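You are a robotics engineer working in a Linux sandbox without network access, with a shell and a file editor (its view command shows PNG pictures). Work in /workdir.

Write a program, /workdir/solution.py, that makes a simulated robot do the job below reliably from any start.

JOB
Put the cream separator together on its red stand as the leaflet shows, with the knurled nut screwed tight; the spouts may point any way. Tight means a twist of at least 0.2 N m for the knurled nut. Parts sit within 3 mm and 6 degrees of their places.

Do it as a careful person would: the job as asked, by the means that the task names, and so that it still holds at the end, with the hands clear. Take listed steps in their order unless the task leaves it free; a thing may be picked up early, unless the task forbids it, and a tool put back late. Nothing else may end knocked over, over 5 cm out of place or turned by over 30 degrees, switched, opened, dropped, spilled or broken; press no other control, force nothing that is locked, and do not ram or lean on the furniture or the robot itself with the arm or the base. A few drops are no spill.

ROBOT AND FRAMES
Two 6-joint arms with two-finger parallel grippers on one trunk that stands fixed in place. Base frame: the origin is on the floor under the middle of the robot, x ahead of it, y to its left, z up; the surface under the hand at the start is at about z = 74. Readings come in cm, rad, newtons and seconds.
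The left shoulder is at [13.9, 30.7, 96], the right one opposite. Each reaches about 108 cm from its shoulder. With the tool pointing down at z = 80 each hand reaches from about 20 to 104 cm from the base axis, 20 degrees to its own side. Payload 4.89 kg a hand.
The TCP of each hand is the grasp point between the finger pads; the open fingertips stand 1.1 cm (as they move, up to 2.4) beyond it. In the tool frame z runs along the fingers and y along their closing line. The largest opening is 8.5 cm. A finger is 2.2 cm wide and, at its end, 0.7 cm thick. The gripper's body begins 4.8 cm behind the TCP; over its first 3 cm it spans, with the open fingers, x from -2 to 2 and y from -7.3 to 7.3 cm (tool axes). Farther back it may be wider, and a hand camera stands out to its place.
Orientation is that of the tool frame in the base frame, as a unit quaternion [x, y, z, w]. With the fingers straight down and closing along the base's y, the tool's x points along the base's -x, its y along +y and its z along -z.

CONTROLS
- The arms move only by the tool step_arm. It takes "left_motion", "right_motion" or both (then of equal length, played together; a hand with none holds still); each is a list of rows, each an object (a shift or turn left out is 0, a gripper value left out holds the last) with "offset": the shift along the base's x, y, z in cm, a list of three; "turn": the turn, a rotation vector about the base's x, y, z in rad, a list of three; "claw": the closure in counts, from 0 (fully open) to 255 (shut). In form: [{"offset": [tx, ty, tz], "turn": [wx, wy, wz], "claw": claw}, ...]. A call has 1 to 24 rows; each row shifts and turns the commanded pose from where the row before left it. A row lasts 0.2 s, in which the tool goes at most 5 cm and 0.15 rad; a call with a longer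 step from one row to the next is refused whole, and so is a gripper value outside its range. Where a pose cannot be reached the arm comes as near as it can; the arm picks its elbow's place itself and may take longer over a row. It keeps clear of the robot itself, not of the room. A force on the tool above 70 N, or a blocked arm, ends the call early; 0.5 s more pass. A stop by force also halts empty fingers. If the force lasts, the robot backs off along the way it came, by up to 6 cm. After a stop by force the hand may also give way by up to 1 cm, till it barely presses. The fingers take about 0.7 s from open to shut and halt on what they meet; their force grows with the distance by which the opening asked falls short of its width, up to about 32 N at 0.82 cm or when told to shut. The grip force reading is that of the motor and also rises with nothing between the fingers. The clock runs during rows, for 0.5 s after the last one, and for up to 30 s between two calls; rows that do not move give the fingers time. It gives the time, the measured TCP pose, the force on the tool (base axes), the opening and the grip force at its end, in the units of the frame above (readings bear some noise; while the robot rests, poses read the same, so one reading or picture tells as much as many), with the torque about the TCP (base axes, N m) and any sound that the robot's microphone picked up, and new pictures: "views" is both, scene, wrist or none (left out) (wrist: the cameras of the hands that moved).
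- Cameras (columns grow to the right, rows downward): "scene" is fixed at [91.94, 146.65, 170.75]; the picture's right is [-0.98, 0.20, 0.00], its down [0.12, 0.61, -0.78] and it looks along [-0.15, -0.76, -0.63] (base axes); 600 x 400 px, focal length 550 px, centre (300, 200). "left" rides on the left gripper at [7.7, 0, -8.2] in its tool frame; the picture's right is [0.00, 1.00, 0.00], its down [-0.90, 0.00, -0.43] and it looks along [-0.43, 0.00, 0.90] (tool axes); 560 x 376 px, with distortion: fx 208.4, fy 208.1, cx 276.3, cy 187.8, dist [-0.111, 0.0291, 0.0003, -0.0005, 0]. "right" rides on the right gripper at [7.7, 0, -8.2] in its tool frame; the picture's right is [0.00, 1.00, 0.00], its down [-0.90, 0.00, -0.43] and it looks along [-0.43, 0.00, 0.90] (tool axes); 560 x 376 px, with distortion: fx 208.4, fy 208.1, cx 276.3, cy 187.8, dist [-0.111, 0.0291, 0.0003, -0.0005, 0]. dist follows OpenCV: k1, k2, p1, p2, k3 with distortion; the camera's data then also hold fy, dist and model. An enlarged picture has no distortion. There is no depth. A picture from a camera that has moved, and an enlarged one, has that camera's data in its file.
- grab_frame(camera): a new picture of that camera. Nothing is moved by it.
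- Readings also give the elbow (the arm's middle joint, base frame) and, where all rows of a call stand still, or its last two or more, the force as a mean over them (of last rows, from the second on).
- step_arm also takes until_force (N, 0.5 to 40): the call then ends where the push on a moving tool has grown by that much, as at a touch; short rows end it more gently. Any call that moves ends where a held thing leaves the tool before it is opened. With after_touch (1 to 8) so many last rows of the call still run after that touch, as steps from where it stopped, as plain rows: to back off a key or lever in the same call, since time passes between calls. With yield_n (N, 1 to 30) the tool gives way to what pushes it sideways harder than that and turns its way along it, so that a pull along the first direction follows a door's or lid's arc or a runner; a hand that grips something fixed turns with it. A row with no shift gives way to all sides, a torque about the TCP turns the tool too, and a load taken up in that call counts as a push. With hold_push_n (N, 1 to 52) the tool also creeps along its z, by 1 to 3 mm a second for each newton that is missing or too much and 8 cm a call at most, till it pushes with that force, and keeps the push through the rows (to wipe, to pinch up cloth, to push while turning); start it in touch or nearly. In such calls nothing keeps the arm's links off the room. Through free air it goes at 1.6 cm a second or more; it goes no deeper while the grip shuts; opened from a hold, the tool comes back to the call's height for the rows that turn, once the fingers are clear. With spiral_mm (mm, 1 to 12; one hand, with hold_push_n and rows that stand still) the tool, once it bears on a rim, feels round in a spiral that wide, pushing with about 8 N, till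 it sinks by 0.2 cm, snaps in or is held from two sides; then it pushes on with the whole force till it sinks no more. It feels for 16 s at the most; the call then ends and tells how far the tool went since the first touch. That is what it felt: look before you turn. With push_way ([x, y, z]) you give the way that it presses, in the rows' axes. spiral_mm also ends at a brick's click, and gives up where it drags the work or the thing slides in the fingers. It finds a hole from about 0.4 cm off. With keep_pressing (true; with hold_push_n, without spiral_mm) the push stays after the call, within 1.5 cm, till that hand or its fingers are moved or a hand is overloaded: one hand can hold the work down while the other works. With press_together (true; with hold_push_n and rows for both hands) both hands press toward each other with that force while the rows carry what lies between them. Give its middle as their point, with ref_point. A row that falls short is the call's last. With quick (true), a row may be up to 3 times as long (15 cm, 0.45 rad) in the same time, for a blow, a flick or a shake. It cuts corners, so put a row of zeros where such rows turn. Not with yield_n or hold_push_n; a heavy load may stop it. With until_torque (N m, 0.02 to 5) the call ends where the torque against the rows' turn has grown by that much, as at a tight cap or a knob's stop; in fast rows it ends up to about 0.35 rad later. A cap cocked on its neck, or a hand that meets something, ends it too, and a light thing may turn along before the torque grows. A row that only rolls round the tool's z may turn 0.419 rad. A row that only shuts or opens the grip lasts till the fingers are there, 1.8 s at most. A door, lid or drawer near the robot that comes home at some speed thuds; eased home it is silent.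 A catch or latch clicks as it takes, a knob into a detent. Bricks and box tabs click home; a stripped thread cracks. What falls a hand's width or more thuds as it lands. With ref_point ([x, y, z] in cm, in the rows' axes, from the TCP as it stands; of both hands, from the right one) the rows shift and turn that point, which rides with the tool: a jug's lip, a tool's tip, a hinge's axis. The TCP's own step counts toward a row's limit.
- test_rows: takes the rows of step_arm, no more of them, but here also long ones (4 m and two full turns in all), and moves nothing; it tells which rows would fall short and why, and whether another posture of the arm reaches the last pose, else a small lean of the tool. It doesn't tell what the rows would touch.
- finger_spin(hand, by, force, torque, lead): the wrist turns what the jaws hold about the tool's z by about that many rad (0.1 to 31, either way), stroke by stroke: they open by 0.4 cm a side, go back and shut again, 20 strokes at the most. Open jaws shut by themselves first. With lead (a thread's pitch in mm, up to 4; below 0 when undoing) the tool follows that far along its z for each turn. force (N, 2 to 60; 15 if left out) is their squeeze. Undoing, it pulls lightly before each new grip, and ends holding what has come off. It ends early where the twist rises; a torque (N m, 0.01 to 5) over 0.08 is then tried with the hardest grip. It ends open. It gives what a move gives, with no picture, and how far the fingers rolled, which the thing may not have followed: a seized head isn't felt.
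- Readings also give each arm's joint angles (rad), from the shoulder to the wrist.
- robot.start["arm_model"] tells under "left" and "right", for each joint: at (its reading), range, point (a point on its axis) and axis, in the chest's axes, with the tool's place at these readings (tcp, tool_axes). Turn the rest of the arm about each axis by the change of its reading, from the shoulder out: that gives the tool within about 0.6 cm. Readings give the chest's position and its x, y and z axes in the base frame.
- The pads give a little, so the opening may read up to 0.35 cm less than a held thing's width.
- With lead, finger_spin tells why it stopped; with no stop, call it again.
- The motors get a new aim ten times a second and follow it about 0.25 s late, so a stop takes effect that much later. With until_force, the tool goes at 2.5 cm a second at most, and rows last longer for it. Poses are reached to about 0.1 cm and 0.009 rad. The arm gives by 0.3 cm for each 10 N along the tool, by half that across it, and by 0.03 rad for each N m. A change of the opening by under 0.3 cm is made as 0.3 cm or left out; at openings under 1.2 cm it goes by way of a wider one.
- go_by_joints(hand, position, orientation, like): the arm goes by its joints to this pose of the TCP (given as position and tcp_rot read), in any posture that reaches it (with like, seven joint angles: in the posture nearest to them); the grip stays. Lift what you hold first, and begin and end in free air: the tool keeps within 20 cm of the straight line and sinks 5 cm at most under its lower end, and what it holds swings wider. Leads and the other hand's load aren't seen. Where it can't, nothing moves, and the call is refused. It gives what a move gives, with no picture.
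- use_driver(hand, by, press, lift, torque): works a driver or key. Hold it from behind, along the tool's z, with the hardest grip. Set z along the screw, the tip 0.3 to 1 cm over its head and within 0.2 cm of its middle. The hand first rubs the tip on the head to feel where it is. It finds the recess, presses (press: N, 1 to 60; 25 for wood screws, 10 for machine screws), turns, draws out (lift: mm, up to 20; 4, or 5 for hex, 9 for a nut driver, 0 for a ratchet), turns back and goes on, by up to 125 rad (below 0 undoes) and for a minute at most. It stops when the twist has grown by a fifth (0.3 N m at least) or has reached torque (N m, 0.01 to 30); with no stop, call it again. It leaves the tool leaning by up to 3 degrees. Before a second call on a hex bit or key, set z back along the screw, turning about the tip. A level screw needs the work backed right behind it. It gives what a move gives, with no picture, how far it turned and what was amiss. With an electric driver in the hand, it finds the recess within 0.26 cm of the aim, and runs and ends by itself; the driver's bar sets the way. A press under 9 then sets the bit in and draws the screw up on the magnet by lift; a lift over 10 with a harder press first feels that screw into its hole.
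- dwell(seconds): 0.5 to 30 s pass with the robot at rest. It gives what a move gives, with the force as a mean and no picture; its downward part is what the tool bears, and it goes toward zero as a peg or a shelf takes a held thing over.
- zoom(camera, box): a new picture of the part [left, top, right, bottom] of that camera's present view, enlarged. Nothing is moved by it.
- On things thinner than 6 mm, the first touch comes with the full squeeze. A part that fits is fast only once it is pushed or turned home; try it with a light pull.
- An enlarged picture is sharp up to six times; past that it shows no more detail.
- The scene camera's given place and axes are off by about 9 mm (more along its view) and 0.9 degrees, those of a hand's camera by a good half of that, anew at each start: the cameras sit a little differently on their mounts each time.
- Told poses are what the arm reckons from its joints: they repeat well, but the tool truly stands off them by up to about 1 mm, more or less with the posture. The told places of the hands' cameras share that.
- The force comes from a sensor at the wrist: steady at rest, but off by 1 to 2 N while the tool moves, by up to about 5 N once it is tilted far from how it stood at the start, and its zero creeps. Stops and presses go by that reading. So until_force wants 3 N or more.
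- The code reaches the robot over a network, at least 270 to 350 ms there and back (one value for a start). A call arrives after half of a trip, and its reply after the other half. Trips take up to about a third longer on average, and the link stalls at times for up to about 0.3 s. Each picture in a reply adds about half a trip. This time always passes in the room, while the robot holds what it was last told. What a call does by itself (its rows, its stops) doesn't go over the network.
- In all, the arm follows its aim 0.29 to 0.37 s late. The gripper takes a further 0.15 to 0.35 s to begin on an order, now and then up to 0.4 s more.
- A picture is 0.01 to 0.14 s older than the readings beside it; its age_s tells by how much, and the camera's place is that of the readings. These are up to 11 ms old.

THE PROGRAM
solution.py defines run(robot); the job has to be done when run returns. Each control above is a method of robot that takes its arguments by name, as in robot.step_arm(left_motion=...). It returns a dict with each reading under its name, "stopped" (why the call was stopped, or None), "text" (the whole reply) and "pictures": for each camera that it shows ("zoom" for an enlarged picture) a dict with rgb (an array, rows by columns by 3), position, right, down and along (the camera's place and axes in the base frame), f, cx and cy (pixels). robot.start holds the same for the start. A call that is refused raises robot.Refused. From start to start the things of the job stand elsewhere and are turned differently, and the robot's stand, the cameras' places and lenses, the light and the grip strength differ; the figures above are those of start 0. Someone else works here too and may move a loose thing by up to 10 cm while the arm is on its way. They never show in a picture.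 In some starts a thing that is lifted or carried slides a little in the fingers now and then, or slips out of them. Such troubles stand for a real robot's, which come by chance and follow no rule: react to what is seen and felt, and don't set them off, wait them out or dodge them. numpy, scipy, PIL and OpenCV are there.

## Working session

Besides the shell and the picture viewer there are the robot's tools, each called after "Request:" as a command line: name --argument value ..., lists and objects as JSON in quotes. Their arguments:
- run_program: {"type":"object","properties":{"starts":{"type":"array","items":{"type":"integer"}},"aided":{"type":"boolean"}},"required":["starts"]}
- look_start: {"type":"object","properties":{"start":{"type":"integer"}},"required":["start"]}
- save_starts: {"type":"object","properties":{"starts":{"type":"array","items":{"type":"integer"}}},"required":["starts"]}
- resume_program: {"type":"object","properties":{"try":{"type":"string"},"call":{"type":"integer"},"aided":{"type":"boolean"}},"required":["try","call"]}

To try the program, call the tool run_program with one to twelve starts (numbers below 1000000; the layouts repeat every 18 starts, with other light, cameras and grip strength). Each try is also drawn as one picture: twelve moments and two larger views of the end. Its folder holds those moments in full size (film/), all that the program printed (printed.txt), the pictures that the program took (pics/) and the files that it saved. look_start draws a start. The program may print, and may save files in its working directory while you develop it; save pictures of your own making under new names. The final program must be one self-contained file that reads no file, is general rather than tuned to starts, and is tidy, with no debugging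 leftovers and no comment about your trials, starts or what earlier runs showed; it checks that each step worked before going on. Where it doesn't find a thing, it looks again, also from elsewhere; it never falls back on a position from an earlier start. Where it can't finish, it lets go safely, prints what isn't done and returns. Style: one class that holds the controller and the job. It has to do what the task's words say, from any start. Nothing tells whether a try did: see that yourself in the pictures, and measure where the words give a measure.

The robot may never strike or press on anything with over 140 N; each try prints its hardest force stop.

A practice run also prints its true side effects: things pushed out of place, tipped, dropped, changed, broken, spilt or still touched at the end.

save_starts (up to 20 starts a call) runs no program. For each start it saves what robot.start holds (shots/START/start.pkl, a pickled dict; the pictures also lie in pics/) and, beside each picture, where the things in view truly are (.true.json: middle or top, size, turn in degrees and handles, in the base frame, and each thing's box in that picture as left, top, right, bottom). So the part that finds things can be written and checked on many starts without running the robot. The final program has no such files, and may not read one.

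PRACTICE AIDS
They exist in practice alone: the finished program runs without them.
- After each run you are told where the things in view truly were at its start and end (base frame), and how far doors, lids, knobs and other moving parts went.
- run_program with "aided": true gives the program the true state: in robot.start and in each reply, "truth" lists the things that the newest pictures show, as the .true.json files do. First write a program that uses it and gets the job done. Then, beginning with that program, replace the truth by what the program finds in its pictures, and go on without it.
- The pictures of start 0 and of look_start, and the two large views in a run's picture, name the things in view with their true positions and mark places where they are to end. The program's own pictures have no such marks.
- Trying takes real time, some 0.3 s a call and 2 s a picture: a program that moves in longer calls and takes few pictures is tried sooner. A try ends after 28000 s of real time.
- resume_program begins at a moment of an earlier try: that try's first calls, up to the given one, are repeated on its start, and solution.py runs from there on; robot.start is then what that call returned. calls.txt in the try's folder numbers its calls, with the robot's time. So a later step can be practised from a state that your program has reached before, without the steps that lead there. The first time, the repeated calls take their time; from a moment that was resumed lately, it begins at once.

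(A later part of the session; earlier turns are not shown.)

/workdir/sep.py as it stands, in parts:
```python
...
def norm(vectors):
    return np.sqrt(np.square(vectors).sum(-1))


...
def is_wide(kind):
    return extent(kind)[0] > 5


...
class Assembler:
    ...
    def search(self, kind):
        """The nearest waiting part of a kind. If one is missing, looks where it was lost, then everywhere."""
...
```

View /workdir/tmp/a.png

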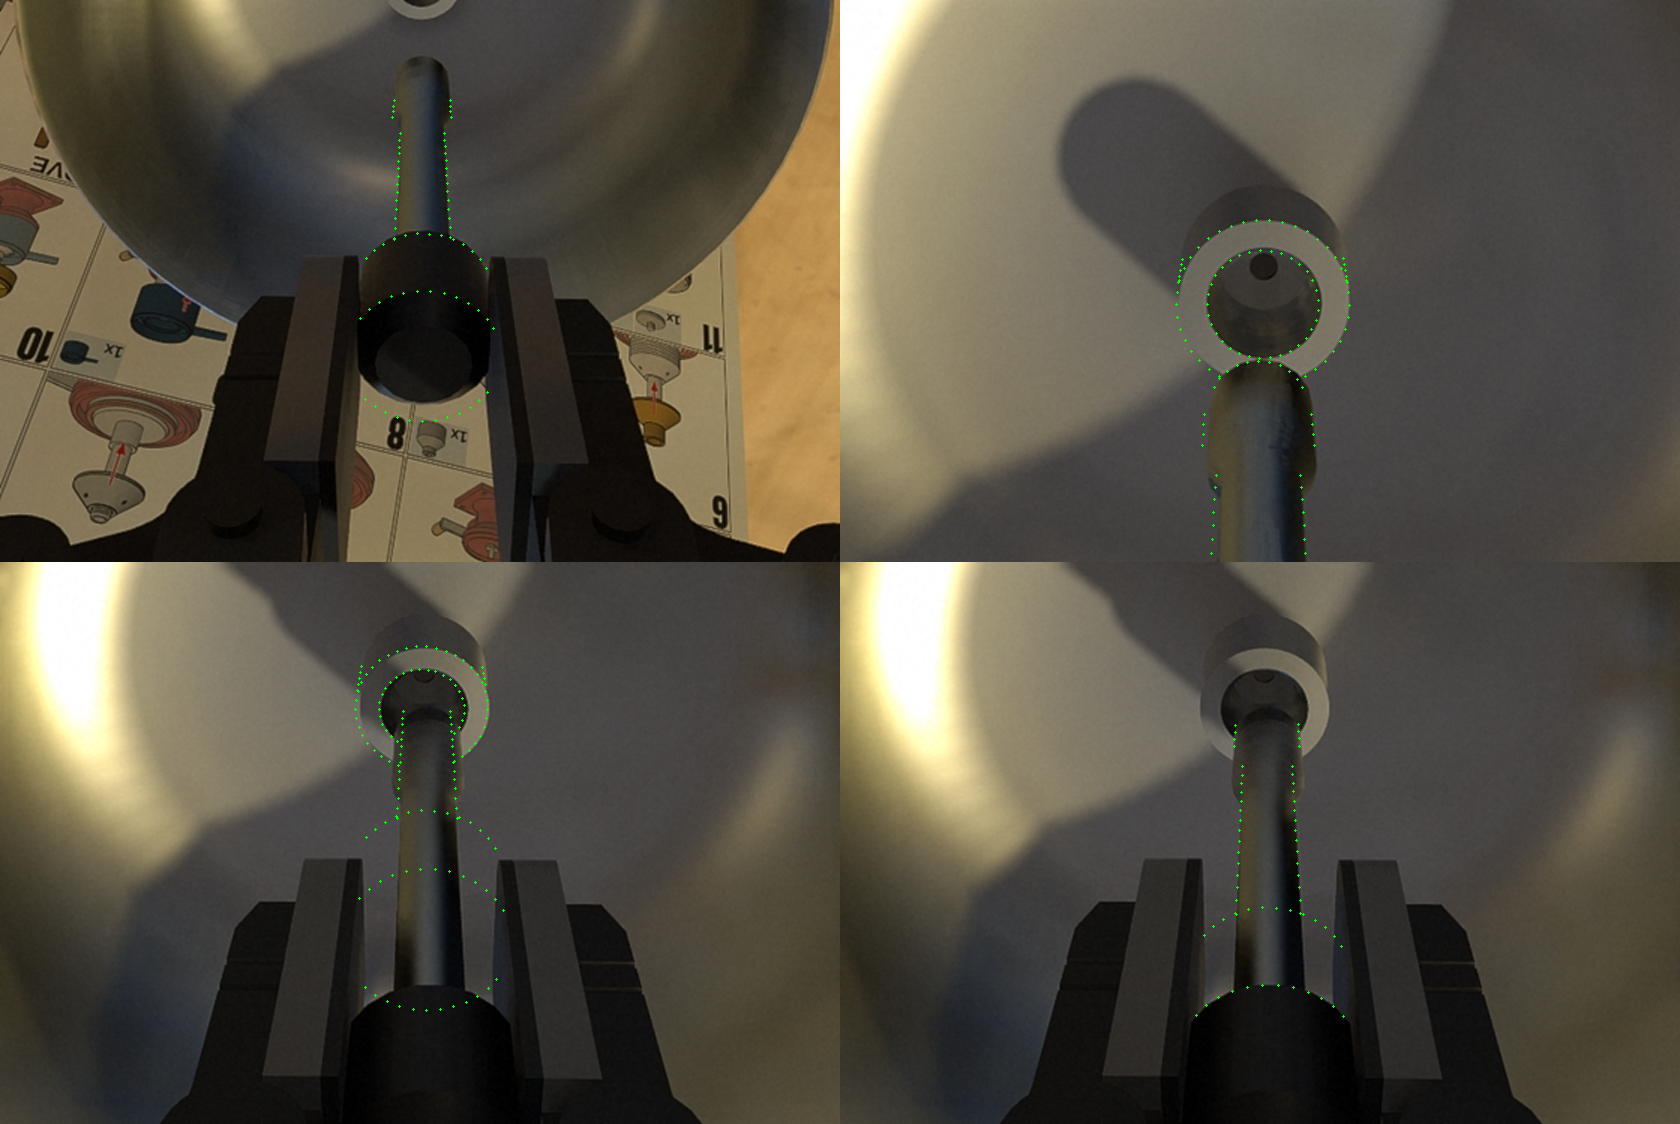

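```bash
cd /workdir && python3 - <<'E'
import glob,re,numpy as np,collections,pickle,os
np.set_printoptions(precision=2,suppress=True,linewidth=200)
# natural slips in dev logs
for f in sorted(glob.glob('runs/0*_start*/log.txt')):
    L=open(f).read().split('\n')
    for i,l in enumerate(L):
        if 'slipped from' in l and not any('DROP' in x or 'TOPPLE' in x for x in L[i-2:i]):
            prev=[x for x in L[max(0,i-4):i+2] if 'STOP' in x and 'left the' in x]
            g=[x for x in L[:i] if ' grip ' in x][-1:]
            print(f[5:-8],l[31:].replace(' slipped from the fingers',''),'|',re.search(r'\[.*?\]',g[0])[0][:22] if g else '', '|', re.sub(r'F .*STOP','',prev[-1])[15:80] if prev else '')
E
grep -h "slipped" runs/028*/printed.txt runs/032*/printed.txt | sort | uniq -c
```

```text
010_start8 he skim milk spout | [110.87  45.37  82.24  | ay l 19 {} [95.99 45.   97.99]  stopped in row 7 (left hand): the
013_start20 he knurled nut | [ 54.59 -11.86  76.62  | ay l 25 [ 54.59 -11.92  92.7 ]  row 5 (left hand): the held thing
013_start25 he skim milk spout | [102.29 -44.19  82.32  | ay r 2 [102.35 -44.16  85.34]  row 2 (right hand): the held thing
013_start27 he knurled nut | [ 52.81 -14.87  76.61  | ay l 25 [ 50.85 -11.18 100.96]  row 8 (left hand): the held thing
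013_start32 he float | [66.45 45.15 77.87 -0. | ay l 23 [68.01 50.29 92.7 ]  row 5 (left hand): the held thing le
013_start34 he skimming disc | [47.3  19.21 77.79  0. | ay l 4 [47.48 19.27 83.13]  row 4 (left hand): the held thing lef
014_start1 he bowl hood | [59.19 27.25 82.26  0. | ay l 2 [59.3  27.34 85.27]  row 2 (left hand): the held thing lef
014_start8 he skimming disc | [53.02 23.85 75.96  0. | ay l 21 [69.78 32.83 96.23]  row 21 (left hand): the held thing l
014_start8 he bowl hood | [61.69 22.13 82.24 -0. | ay l 2 [61.87 22.29 85.19]  row 2 (left hand): the held thing lef
014_start8 he bowl hood | [61.15 23.98 82.24 -0. | ay l 13 [ 61.24  24.02 105.05]  row 7 (left hand): the held thing
021_start41 he skim milk spout | [107.73  49.85  82.36  | ay l 21 [100.39  49.08 103.86]  row 7 (left hand): the held thing
022_start11 he milk tank | [90.68 55.73 81.84 -0. | ay l 21 [ 80.68  54.16 101.05]  row 6 (left hand): the held thing
022_start8 he bowl bottom | [50.39 30.68 82.63 -0. | ay l 2 [50.37 30.8  85.71]  row 2 (left hand): the held thing lef
022_start9 he cream spout | [82.94 50.13 78.17  0. | ay l 14 [79.64 47.22 99.8 ]  row 8 (left hand): the held thing le
030_start8 he milk tank | [85.4  60.47 81.83  2. | ay l 15 [85.51 60.55 85.02]  row 1 (left hand): the held thing le
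030_start8 he tap plug | [50.22 -0.16 84.92 -0. | ay l 4 [50.23 -0.15 89.45]  row 4 (left hand): the held thing lef
030_start9 he skimming disc | [31.58  9.81 77.81 -1. | ay l 4 [31.62  9.86 82.94]  row 4 (left hand): the held thing lef
030_start9 he knurled nut | [34.84  4.75 77.62 -0. | ay l 33 [ 34.74   4.8  115.1 ]  row 11 (left hand): the held thin
031_start8 he tap plug | [77.69 57.36 76.58  1. | ay l 29 [73.85 56.32 83.03]  row 3 (left hand): the held thing le
031_start8 he tap plug | [75.86 57.08 76.4   1. | ay l 15 [75.74 57.1  81.81]  row 1 (left hand): the held thing le
      1 Trying again: the bowl hood slipped from the fingers
      1 Trying again: the cream spout slipped from the fingers
      1 Trying again: the knurled nut slipped from the fingers
      1 Trying again: the rubber ring slipped from the fingers
      1 Trying again: the skim milk spout slipped from the fingers
      4 Trying again: the tap plug slipped from the fingers
```

```bash
cd /workdir && cat > t58.py <<'E'
from t11 import *
import glob,re,collections
# held fits (axes given) against the truth in the log
R=collections.defaultdict(list)
for d in sorted(glob.glob('runs/0[123]*_start*')):
    if not os.path.exists(d+'/log.txt') or int(d[5:8])<14: continue
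    L=open(d+'/log.txt').read().split('\n'); held=False; first=False
    for l in L:
        if re.search(r'play . 1 \[',l): first=True
        m=re.search(r'fit (.*) q(\S+) \[(.*?)\] d \[(.*?)\] tilt \[(.*?)\] TRUE \[(.*?)\] \[(.*?),.*tilt (\d+)',l)
        if m and first:
            first=False; P=np.array(m[3].split(),float); dd=np.array(m[4].split(),float); T=np.r_[np.array(m[6].split(),float),float(m[7])]
            if P[2]>84: R[m[1]].append((d[5:],float(m[2]),T-(P-dd),T-P,int(m[8]),np.array(m[5].split(),float)))
for k,v in R.items():
    print(k,len(v),'q pct',np.percentile([x[1] for x in v],[0,5,50]),'median err',np.median([x[3] for x in v],0))
    for x in v:
        if abs(x[2][2])>.3 and x[4]<3 or norm(x[3][:2])>.3 or (x[4]>3 and not is_wide(k)): print('    ',x[0],'q',x[1],'true-prior',x[2],'true-fit',x[3],'tilt',x[4],x[5])
E
python3 t58.py | cut -c1-170
```

```text
bowl bottom 27 q pct [0.68 0.71 0.78] median err [-0.02 -0.06  0.04]
skimming disc 110 q pct [0.13 0.75 0.83] median err [-0.06 -0.05  0.01]
     014_start2 q 0.8 true-prior [ 0.03 -0.02 -0.25] true-fit [-0.03 -0.13 -0.23] tilt 4 [3.5 2.3]
     014_start3 q 0.4 true-prior [-0.   -0.01 -2.46] true-fit [-0.02  0.1  -2.36] tilt 141 [ 1.3 -1.6]
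     014_start5 q 0.38 true-prior [-0.15  0.22 -3.49] true-fit [-0.4   0.57 -3.56] tilt 122 [4.8 7.1]
     014_start5 q 0.81 true-prior [-0.01  0.04 -1.46] true-fit [-0.02  0.   -1.43] tilt 32 [ 4.2 -3.6]
     014_start5 q 0.75 true-prior [-0.12 -0.01 -1.41] true-fit [-0.11  0.04 -1.39] tilt 31 [ 1.  -3.4]
     014_start8 q 0.13 true-prior [ -2.78 -23.42 -20.3 ] true-fit [ -3.51 -23.22 -20.43] tilt 65 [1.6 5.5]
     022_start14 q 0.84 true-prior [-21.31 -16.04 -12.43] true-fit [-21.33 -16.04 -12.41] tilt 0 [-0.4  0.1]
     022_start14 q 0.76 true-prior [-21.27 -16.17 -12.49] true-fit [-21.36 -16.15 -12.5 ] tilt 0 [-0.7 -0. ]
     022_start14 q 0.82 true-prior [-21.35 -15.98 -12.53] true-fit [-21.38 -15.97 -12.44] tilt 0 [-0.4  0.4]
     022_start2 q 0.82 true-prior [-0.07 -0.03 -9.87] true-fit [-0.11  0.08 -9.84] tilt 0 [-0.2 -0. ]
     022_start2 q 0.84 true-prior [-0.02  0.04 -9.84] true-fit [-0.12  0.02 -9.85] tilt 0 [ 1.2 -0.3]
     022_start3 q 0.86 true-prior [ -0.04   0.12 -10.32] true-fit [ -0.12   0.14 -10.28] tilt 0 [-0.4 -1.5]
     022_start3 q 0.84 true-prior [  0.     0.18 -10.3 ] true-fit [ -0.07   0.24 -10.21] tilt 0 [-1. -1.]
     030_start1 q 0.81 true-prior [0.11 0.02 0.03] true-fit [ 0.07  0.11 -0.17] tilt 4 [2.6 2.9]
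     030_start9 q 0.72 true-prior [-0.04  0.22 -0.01] true-fit [-0.04  0.02 -0.19] tilt 6 [2.  3.4]
necked disc 56 q pct [0.41 0.78 0.83] median err [-0.02 -0.07  0.  ]
     014_start0 q 0.41 true-prior [ 0.2   0.04 -0.87] true-fit [ 0.1  -0.06 -0.73] tilt 1 [-0.7 -3.7]
     022_start14 q 0.82 true-prior [-32.41 -28.98 -17.76] true-fit [-32.37 -29.04 -17.76] tilt 0 [0.4 0.8]
     022_start14 q 0.85 true-prior [-32.33 -28.97 -17.78] true-fit [-32.31 -28.99 -17.66] tilt 0 [-0.   0.8]
     022_start14 q 0.83 true-prior [-32.37 -28.93 -17.76] true-fit [-32.29 -28.95 -17.76] tilt 0 [-0.   0.9]
     022_start14 q 0.8 true-prior [-32.37 -28.89 -17.71] true-fit [-32.39 -28.98 -17.66] tilt 0 [0.2 0.3]
     022_start14 q 0.84 true-prior [-32.44 -28.87 -17.8 ] true-fit [-32.43 -28.95 -17.69] tilt 0 [0.4 0.6]
     022_start14 q 0.73 true-prior [-32.38 -29.   -17.77] true-fit [-32.35 -29.06 -17.67] tilt 0 [0.3 0.8]
     022_start14 q 0.81 true-prior [-32.35 -28.95 -17.87] true-fit [-32.33 -28.97 -17.85] tilt 0 [0.1 0.3]
     022_start3 q 0.84 true-prior [-41.75   4.89 -17.83] true-fit [-41.72   5.11 -17.74] tilt 0 [-0.   0.3]
     022_start3 q 0.84 true-prior [-41.81   5.   -17.8 ] true-fit [-41.9    5.06 -17.79] tilt 0 [ 0.4 -0.3]
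     022_start3 q 0.85 true-prior [-41.78   5.   -17.85] true-fit [-41.82   5.03 -17.81] tilt 0 [ 0.3 -0.3]
     022_start3 q 0.79 true-prior [-41.81   5.03 -17.82] true-fit [-41.76   5.2  -17.84] tilt 0 [0.3 0.4]
     022_start3 q 0.84 true-prior [-41.81   4.99 -17.9 ] true-fit [-41.97   5.08 -17.76] tilt 0 [ 0.9 -0.2]
     022_start3 q 0.84 true-prior [-41.78   5.   -17.86] true-fit [-41.83   5.01 -17.8 ] tilt 0 [ 0.5 -0.1]
     022_start3 q 0.8 true-prior [-41.7    4.95 -17.88] true-fit [-41.68   5.02 -17.83] tilt 0 [0.1 0.8]
bowl hood 29 q pct [0.71 0.74 0.85] median err [-0.11 -0.06  0.08]
     014_start0 q 0.8 true-prior [-0.04  0.14  0.32] true-fit [-0.1  -0.02  0.16] tilt 1 [0.1 0.4]
     030_start15 q 0.92 true-prior [ 0.    0.03 -0.05] true-fit [-0.32 -0.18 -0.08] tilt 3 [ 1.1 -2.9]
knurled nut 22 q pct [0.44 0.45 0.6 ] median err [-0.1  -0.02  0.09]
     014_start5 q 0.58 true-prior [0.   0.07 0.09] true-fit [-0.15  0.06  0.08] tilt 180 [-1.4 -1.7]
     014_start8 q 0.55 true-prior [-0.    0.04  0.03] true-fit [-0.07  0.03  0.1 ] tilt 180 [ 0.3 -0.1]
     014_start8 q 0.47 true-prior [-0.13  0.05 -0.31] true-fit [-0.14  0.05 -0.13] tilt 174 [1.9 2.8]
     014_start8 q 0.48 true-prior [-0.18  0.01 -0.28] true-fit [-0.24 -0.01 -0.17] tilt 170 [0.3 3.1]
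     014_start8 q 0.69 true-prior [-0.1  -0.02  0.15] true-fit [-0.2  -0.04  0.22] tilt 179 [-0.4 -0.9]
     014_start8 q 0.57 true-prior [-0.13 -0.02 -0.02] true-fit [-0.1   0.   -0.08] tilt 178 [-0.7 -0.3]
     014_start8 q 0.61 true-prior [-0.2   0.    0.08] true-fit [-0.18  0.04  0.01] tilt 179 [ 0.3 -0.5]
     029_start13 q 0.45 true-prior [-0.15 -0.06 -0.01] true-fit [-0.1   0.06  0.04] tilt 180 [-2.  -0.2]
     029_start13 q 0.6 true-prior [-0.14 -0.08 -0.04] true-fit [-0.17 -0.09  0.05] tilt 180 [0.4 0. ]
     029_start17 q 0.49 true-prior [0.   0.03 0.08] true-fit [-0.12  0.11  0.14] tilt 180 [0.1 0.1]
     029_start4 q 0.68 true-prior [ 0.   -0.03  0.01] true-fit [-0.16 -0.11  0.15] tilt 180 [-0.3 -0.3]
     029_start9 q 0.55 true-prior [ 0.04 -0.07  0.05] true-fit [-0.07 -0.03  0.06] tilt 180 [-1.1 -1. ]
     030_start13 q 0.55 true-prior [-0.04  0.05  0.15] true-fit [0.   0.   0.14] tilt 179 [ 0.1 -0.4]
     030_start15 q 0.44 true-prior [-0.01 -0.12 -0.13] true-fit [-0.09 -0.06 -0.04] tilt 178 [-0.5 -0.9]
rubber ring 12 q pct [0.78 0.78 0.85] median err [-0.02 -0.03 -0.05]
     014_start8 q 0.88 true-prior [-0.04  0.16 -1.6 ] true-fit [-0.06  0.04 -1.33] tilt 14 [-10.3   3.1]
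     022_start5 q 0.89 true-prior [-0.29 -0.11 -0.21] true-fit [ 0.02 -0.02 -0.55] tilt 174 [-3.7 -1.3]
skim milk spout 41 q pct [0.65 0.85 0.89] median err [-0.32  0.31 -1.15]
     014_start10 q 0.88 true-prior [ 0.28  0.23 -0.82] true-fit [ 0.03 -0.51 -1.45] tilt 8 [ 7.1 -0.7]
     014_start12 q 0.88 true-prior [ 0.3  -0.22 -0.2 ] true-fit [-0.28  0.46 -0.91] tilt 10 [-7.2 -4.3]
     014_start13 q 0.87 true-prior [ 0.21 -0.21 -0.01] true-fit [-0.33  0.38 -0.78] tilt 9 [-7.5 -3.7]
     014_start9 q 0.85 true-prior [ 0.04 -0.22 -0.22] true-fit [-0.2   0.52 -1.06] tilt 9 [-8.6 -2.8]
     021_start12 q 0.92 true-prior [ 0.05 -0.22 -0.19] true-fit [-0.43  0.38 -0.99] tilt 9 [-5.6 -5.9]
     021_start27 q 0.88 true-prior [ 0.28 -0.57 -0.56] true-fit [-0.21  0.58 -1.51] tilt 11 [-9.5 -2.8]
     021_start36 q 0.89 true-prior [ 0.33 -0.33 -0.05] true-fit [-0.41  0.43 -1.24] tilt 12 [-6.7 -7.7]
     021_start37 q 0.9 true-prior [ 0.35  0.37 -1.27] true-fit [-0.28 -0.37 -2.4 ] tilt 12 [ 8.5 -4.5]
     021_start38 q 0.93 true-prior [ 0.21 -0.22 -0.21] true-fit [-0.29  0.28 -0.82] tilt 7 [-4.4 -4.1]
     021_start41 q 0.89 true-prior [ 0.29 -0.02 -0.43] true-fit [-0.4   0.31 -1.03] tilt 7 [-3.5 -5.7]
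     021_start42 q 0.88 true-prior [ 0.23 -0.45 -0.01] true-fit [-0.36  0.53 -1.18] tilt 12 [-9.6 -4.4]
     021_start44 q 0.9 true-prior [ 0.4  -0.12  0.05] true-fit [-0.56  0.59 -0.89] tilt 10 [-6.9 -6.9]
     021_start45 q 0.9 true-prior [ 0.16 -0.27 -0.45] true-fit [-0.28  0.78 -1.7 ] tilt 12 [-10.7  -4.3]
     021_start46 q 0.65 true-prior [ 0.1   0.51 -1.4 ] true-fit [-0.58 -0.63 -2.86] tilt 13 [11.8 -5.1]
     021_start49 q 0.9 true-prior [ 0.36 -0.24 -0.39] true-fit [-0.48  0.53 -1.48] tilt 11 [-6.8 -7.7]
     022_start11 q 0.87 true-prior [ 0.31 -0.08 -0.12] true-fit [-0.21  0.38 -0.78] tilt 7 [-6.1 -3.7]
     022_start9 q 0.89 true-prior [ 0.19 -0.28 -0.4 ] true-fit [-0.23  0.46 -1.34] tilt 10 [-8.6 -3.2]
     023_start11 q 0.89 true-prior [ 0.2  -0.06 -0.03] true-fit [-0.24  0.22 -0.53] tilt 6 [-3.8 -4. ]
     023_start14 q 0.89 true-prior [ 0.16 -0.58 -0.07] true-fit [-0.22  0.45 -1.1 ] tilt 11 [-9.4 -2.7]
     023_start5 q 0.86 true-prior [ 0.4  -0.39 -0.06] true-fit [-0.77  0.44 -1.58] tilt 16 [ -7. -12.]
     023_start9 q 0.91 true-prior [ 0.1  -0.35 -0.47] true-fit [-0.3   0.48 -1.5 ] tilt 11 [-9.7 -3.8]
     029_start0 q 0.9 true-prior [ 0.35 -0.38 -0.09] true-fit [-0.45  0.32 -1.19] tilt 11 [-6.9 -7.1]
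     029_start12 q 0.93 true-prior [ 0.16 -0.03 -0.03] true-fit [-0.27  0.15 -0.37] tilt 4 [-1.9 -3.8]
     029_start16 q 0.87 true-prior [ 0.4  -0.21 -0.02] true-fit [-0.32  0.34 -0.71] tilt 9 [-6.1 -5.2]
     029_start3 q 0.87 true-prior [ 0.47  0.15 -0.55] true-fit [-0.59 -0.05 -1.56] tilt 11 [ 3.9 -9.4]
     029_start5 q 0.9 true-prior [ 0.19  0.26 -1.12] true-fit [-0.26 -0.52 -1.86] tilt 9 [ 8.1 -2.7]
     029_start8 q 0.89 true-prior [ 0.03 -0.37 -0.18] true-fit [-0.45  0.43 -1.15] tilt 10 [-7.  -5.8]
     030_start0 q 0.91 true-prior [ 0.35 -0.37 -0.09] true-fit [-0.43  0.33 -1.16] tilt 12 [-7.  -7.4]
     030_start12 q 0.94 true-prior [ 0.1  -0.05 -0.05] true-fit [-0.32  0.16 -0.41] tilt 4 [-1.8 -3.4]
     030_start2 q 0.89 true-prior [ 0.22 -0.22 -0.35] true-fit [-0.32  0.26 -1.14] tilt 8 [-5.8 -4.6]
     030_start3 q 0.87 true-prior [ 0.41  0.04 -0.58] true-fit [-0.58 -0.13 -1.52] tilt 10 [ 4.2 -8.8]
     030_start7 q 0.9 true-prior [ 0.45  0.09 -0.5 ] true-fit [-0.54 -0.25 -1.31] tilt 9 [ 2.8 -7.2]
     030_start8 q 0.88 true-prior [ 0.09 -0.37 -0.21] true-fit [-0.42  0.31 -0.96] tilt 9 [-5.2 -4.8]
     031_start0 q 0.91 true-prior [ 0.36 -0.38 -0.13] true-fit [-0.43  0.35 -1.2 ] tilt 12 [-7.3 -7.5]
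     031_start12 q 0.92 true-prior [ 0.12 -0.15 -0.21] true-fit [-0.3   0.3  -0.75] tilt 7 [-4.3 -3.5]
     031_start2 q 0.89 true-prior [ 0.09 -0.18 -0.21] true-fit [-0.26  0.17 -0.69] tilt 5 [-3.5 -3. ]
     031_start4 q 0.9 true-prior [ 0.36  0.18 -0.89] true-fit [-0.41 -0.37 -1.83] tilt 10 [ 4.1 -7.4]
     031_start7 q 0.89 true-prior [ 0.49 -0.09 -0.58] true-fit [-0.53 -0.31 -1.43] tilt 10 [ 3.5 -7.9]
cream spout 41 q pct [0.78 0.81 0.86] median err [-0.06 -0.04 -0.28]
     029_start3 q 0.78 true-prior [-0.07  0.07 -0.22] true-fit [-0.11  0.28 -0.4 ] tilt 2 [-2.4  0.4]
float chamber 39 q pct [0.81 0.84 0.89] median err [-0.13  0.04 -0.13]
     029_start8 q 0.9 true-prior [-0.06  0.07 -0.25] true-fit [-0.32  0.07 -0.13] tilt 2 [-1.8 -1.1]
     030_start8 q 0.9 true-prior [-0.02 -0.01 -0.46] true-fit [-0.29  0.1  -0.31] tilt 3 [-2.8 -2. ]
     031_start4 q 0.9 true-prior [0.07 0.02 0.01] true-fit [-0.3  -0.06 -0.18] tilt 3 [-2.6 -1. ]
milk tank 38 q pct [0.73 0.76 0.86] median err [-0.09 -0.04 -0.02]
     014_start11 q 0.82 true-prior [ 0.6  -0.26 -0.59] true-fit [ 0.13 -0.1  -0.25] tilt 2 [-1.2  1.7]
     014_start12 q 0.85 true-prior [-0.57  0.12 -0.35] true-fit [-0.18  0.08 -0.06] tilt 1 [ 0.8 -0.7]
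     014_start13 q 0.76 true-prior [-0.81  0.18 -0.37] true-fit [-0.23  0.07 -0.02] tilt 1 [-0.1  0.4]
     021_start41 q 0.85 true-prior [ 0.45  0.68 -0.42] true-fit [ 0.    0.1  -0.19] tilt 1 [-0.8  1.9]
     021_start47 q 0.89 true-prior [ 0.48 -0.48 -0.53] true-fit [ 0.09 -0.09 -0.23] tilt 1 [0.5 1.3]
     023_start11 q 0.73 true-prior [ 0.13  0.47 -0.44] true-fit [ 0.14  0.06 -0.08] tilt 1 [-0.   1.7]
     023_start14 q 0.87 true-prior [-0.75 -0.57 -0.32] true-fit [-0.22 -0.17 -0.03] tilt 0 [-0.6  0.2]
     030_start2 q 0.82 true-prior [-0.56 -0.24 -0.1 ] true-fit [-0.26 -0.23  0.1 ] tilt 0 [ 0.4 -0.2]
     030_start7 q 0.91 true-prior [-0.57 -0.25 -0.77] true-fit [ 0.01 -0.04 -0.31] tilt 2 [0.7 1.6]
     031_start0 q 0.88 true-prior [ 0.33 -0.48 -0.34] true-fit [-0.03 -0.06 -0.13] tilt 1 [0.2 0.8]
     031_start8 q 0.8 true-prior [-0.42 -0.05 -0.37] true-fit [-0.15 -0.01  0.08] tilt 0 [-1.3 -0.6]
tap plug 29 q pct [-0.08 -0.07  0.71] median err [0.01 0.   0.03]
     014_start12 q -0.08 true-prior [ -2.75 -25.74 -16.5 ] true-fit [ -2.75 -25.74 -16.5 ] tilt 73 [-0. -0.]
     014_start12 q -0.07 true-prior [ -2.75 -25.74 -16.5 ] true-fit [ -2.75 -25.74 -16.5 ] tilt 73 [ 0. -0.]
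     014_start12 q -0.07 true-prior [ -2.75 -25.74 -16.5 ] true-fit [ -2.75 -25.74 -16.5 ] tilt 73 [-0. -0.]
     030_start0 q 0.36 true-prior [0.53 1.46 0.71] true-fit [0.02 0.35 0.59] tilt 24 [ 6.9 -3.6]
     030_start12 q 0.53 true-prior [-0.29 -0.55  0.03] true-fit [0.15 0.11 0.06] tilt 7 [-3.5  2.3]
     031_start12 q 0.65 true-prior [-0.05  0.1  -0.69] true-fit [-0.02 -0.02 -0.57] tilt 0 [-1.1 -1.4]
float 33 q pct [0.55 0.64 0.72] median err [-0.09 -0.01  0.01]
     021_start27 q 0.55 true-prior [ 0.06 -0.12 -0.71] true-fit [ 0.   -0.11 -0.49] tilt 0 [ 4.1 -0.6]
     021_start46 q 0.74 true-prior [-0.04  0.09 -0.04] true-fit [-0.31  0.04  0.1 ] tilt 0 [-0.5 -0.6]
```

```bash
cd /workdir; ls; wc -l src/*.py; cat build.sh
```

```text
__pycache__
build.sh
cal.py
cal_data.py
dev.py
devlib.py
dl.py
e1.py
e10.py
e11.py
e12.py
e2.py
e3.py
e4.py
e5.py
e6.py
e7.py
e8.py
e9.py
ed.py
final_v1.py
final_v3.py
fl.py
geo.py
mock.py
montage.py
pics
plan.py
runs
sep.py
shots
solution.py
src
src_v1
src_v2
src_v3
start0
t1.py
t10.py
t11.py
t12.py
t13.py
t14.py
t15.py
t16.py
t17.py
t18.py
t19.py
t2.py
t20.py
t21.py
t22.py
t23.py
t24.py
t25.py
t26.py
t27.py
t28.py
t29.py
t3.py
t30.py
t31.py
t32.py
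t33.py
t34.py
t35.py
t36.py
t37.py
t38.py
t39.py
t4.py
t40.py
t41.py
t42.py
t43.py
t44.py
t45.py
t46.py
t47.py
t48.py
t49.py
t5.py
t50.py
t51.py
t52.py
t53.py
t54.py
t55.py
t56.py
t57.py
t58.py
t6.py
t7.py
t8.py
t9.py
tmp
vt.py
  235 src/a_head.py
  472 src/b_vision.py
  405 src/c_motion.py
  621 src/d_job.py
 1733 total
#!/bin/sh
cd /workdir; cat src/*.py > sep.py
if [ "$1" = final ]; then cp sep.py solution.py; else cat sep.py dev.py > solution.py; fi
python3 -m py_compile solution.py
```

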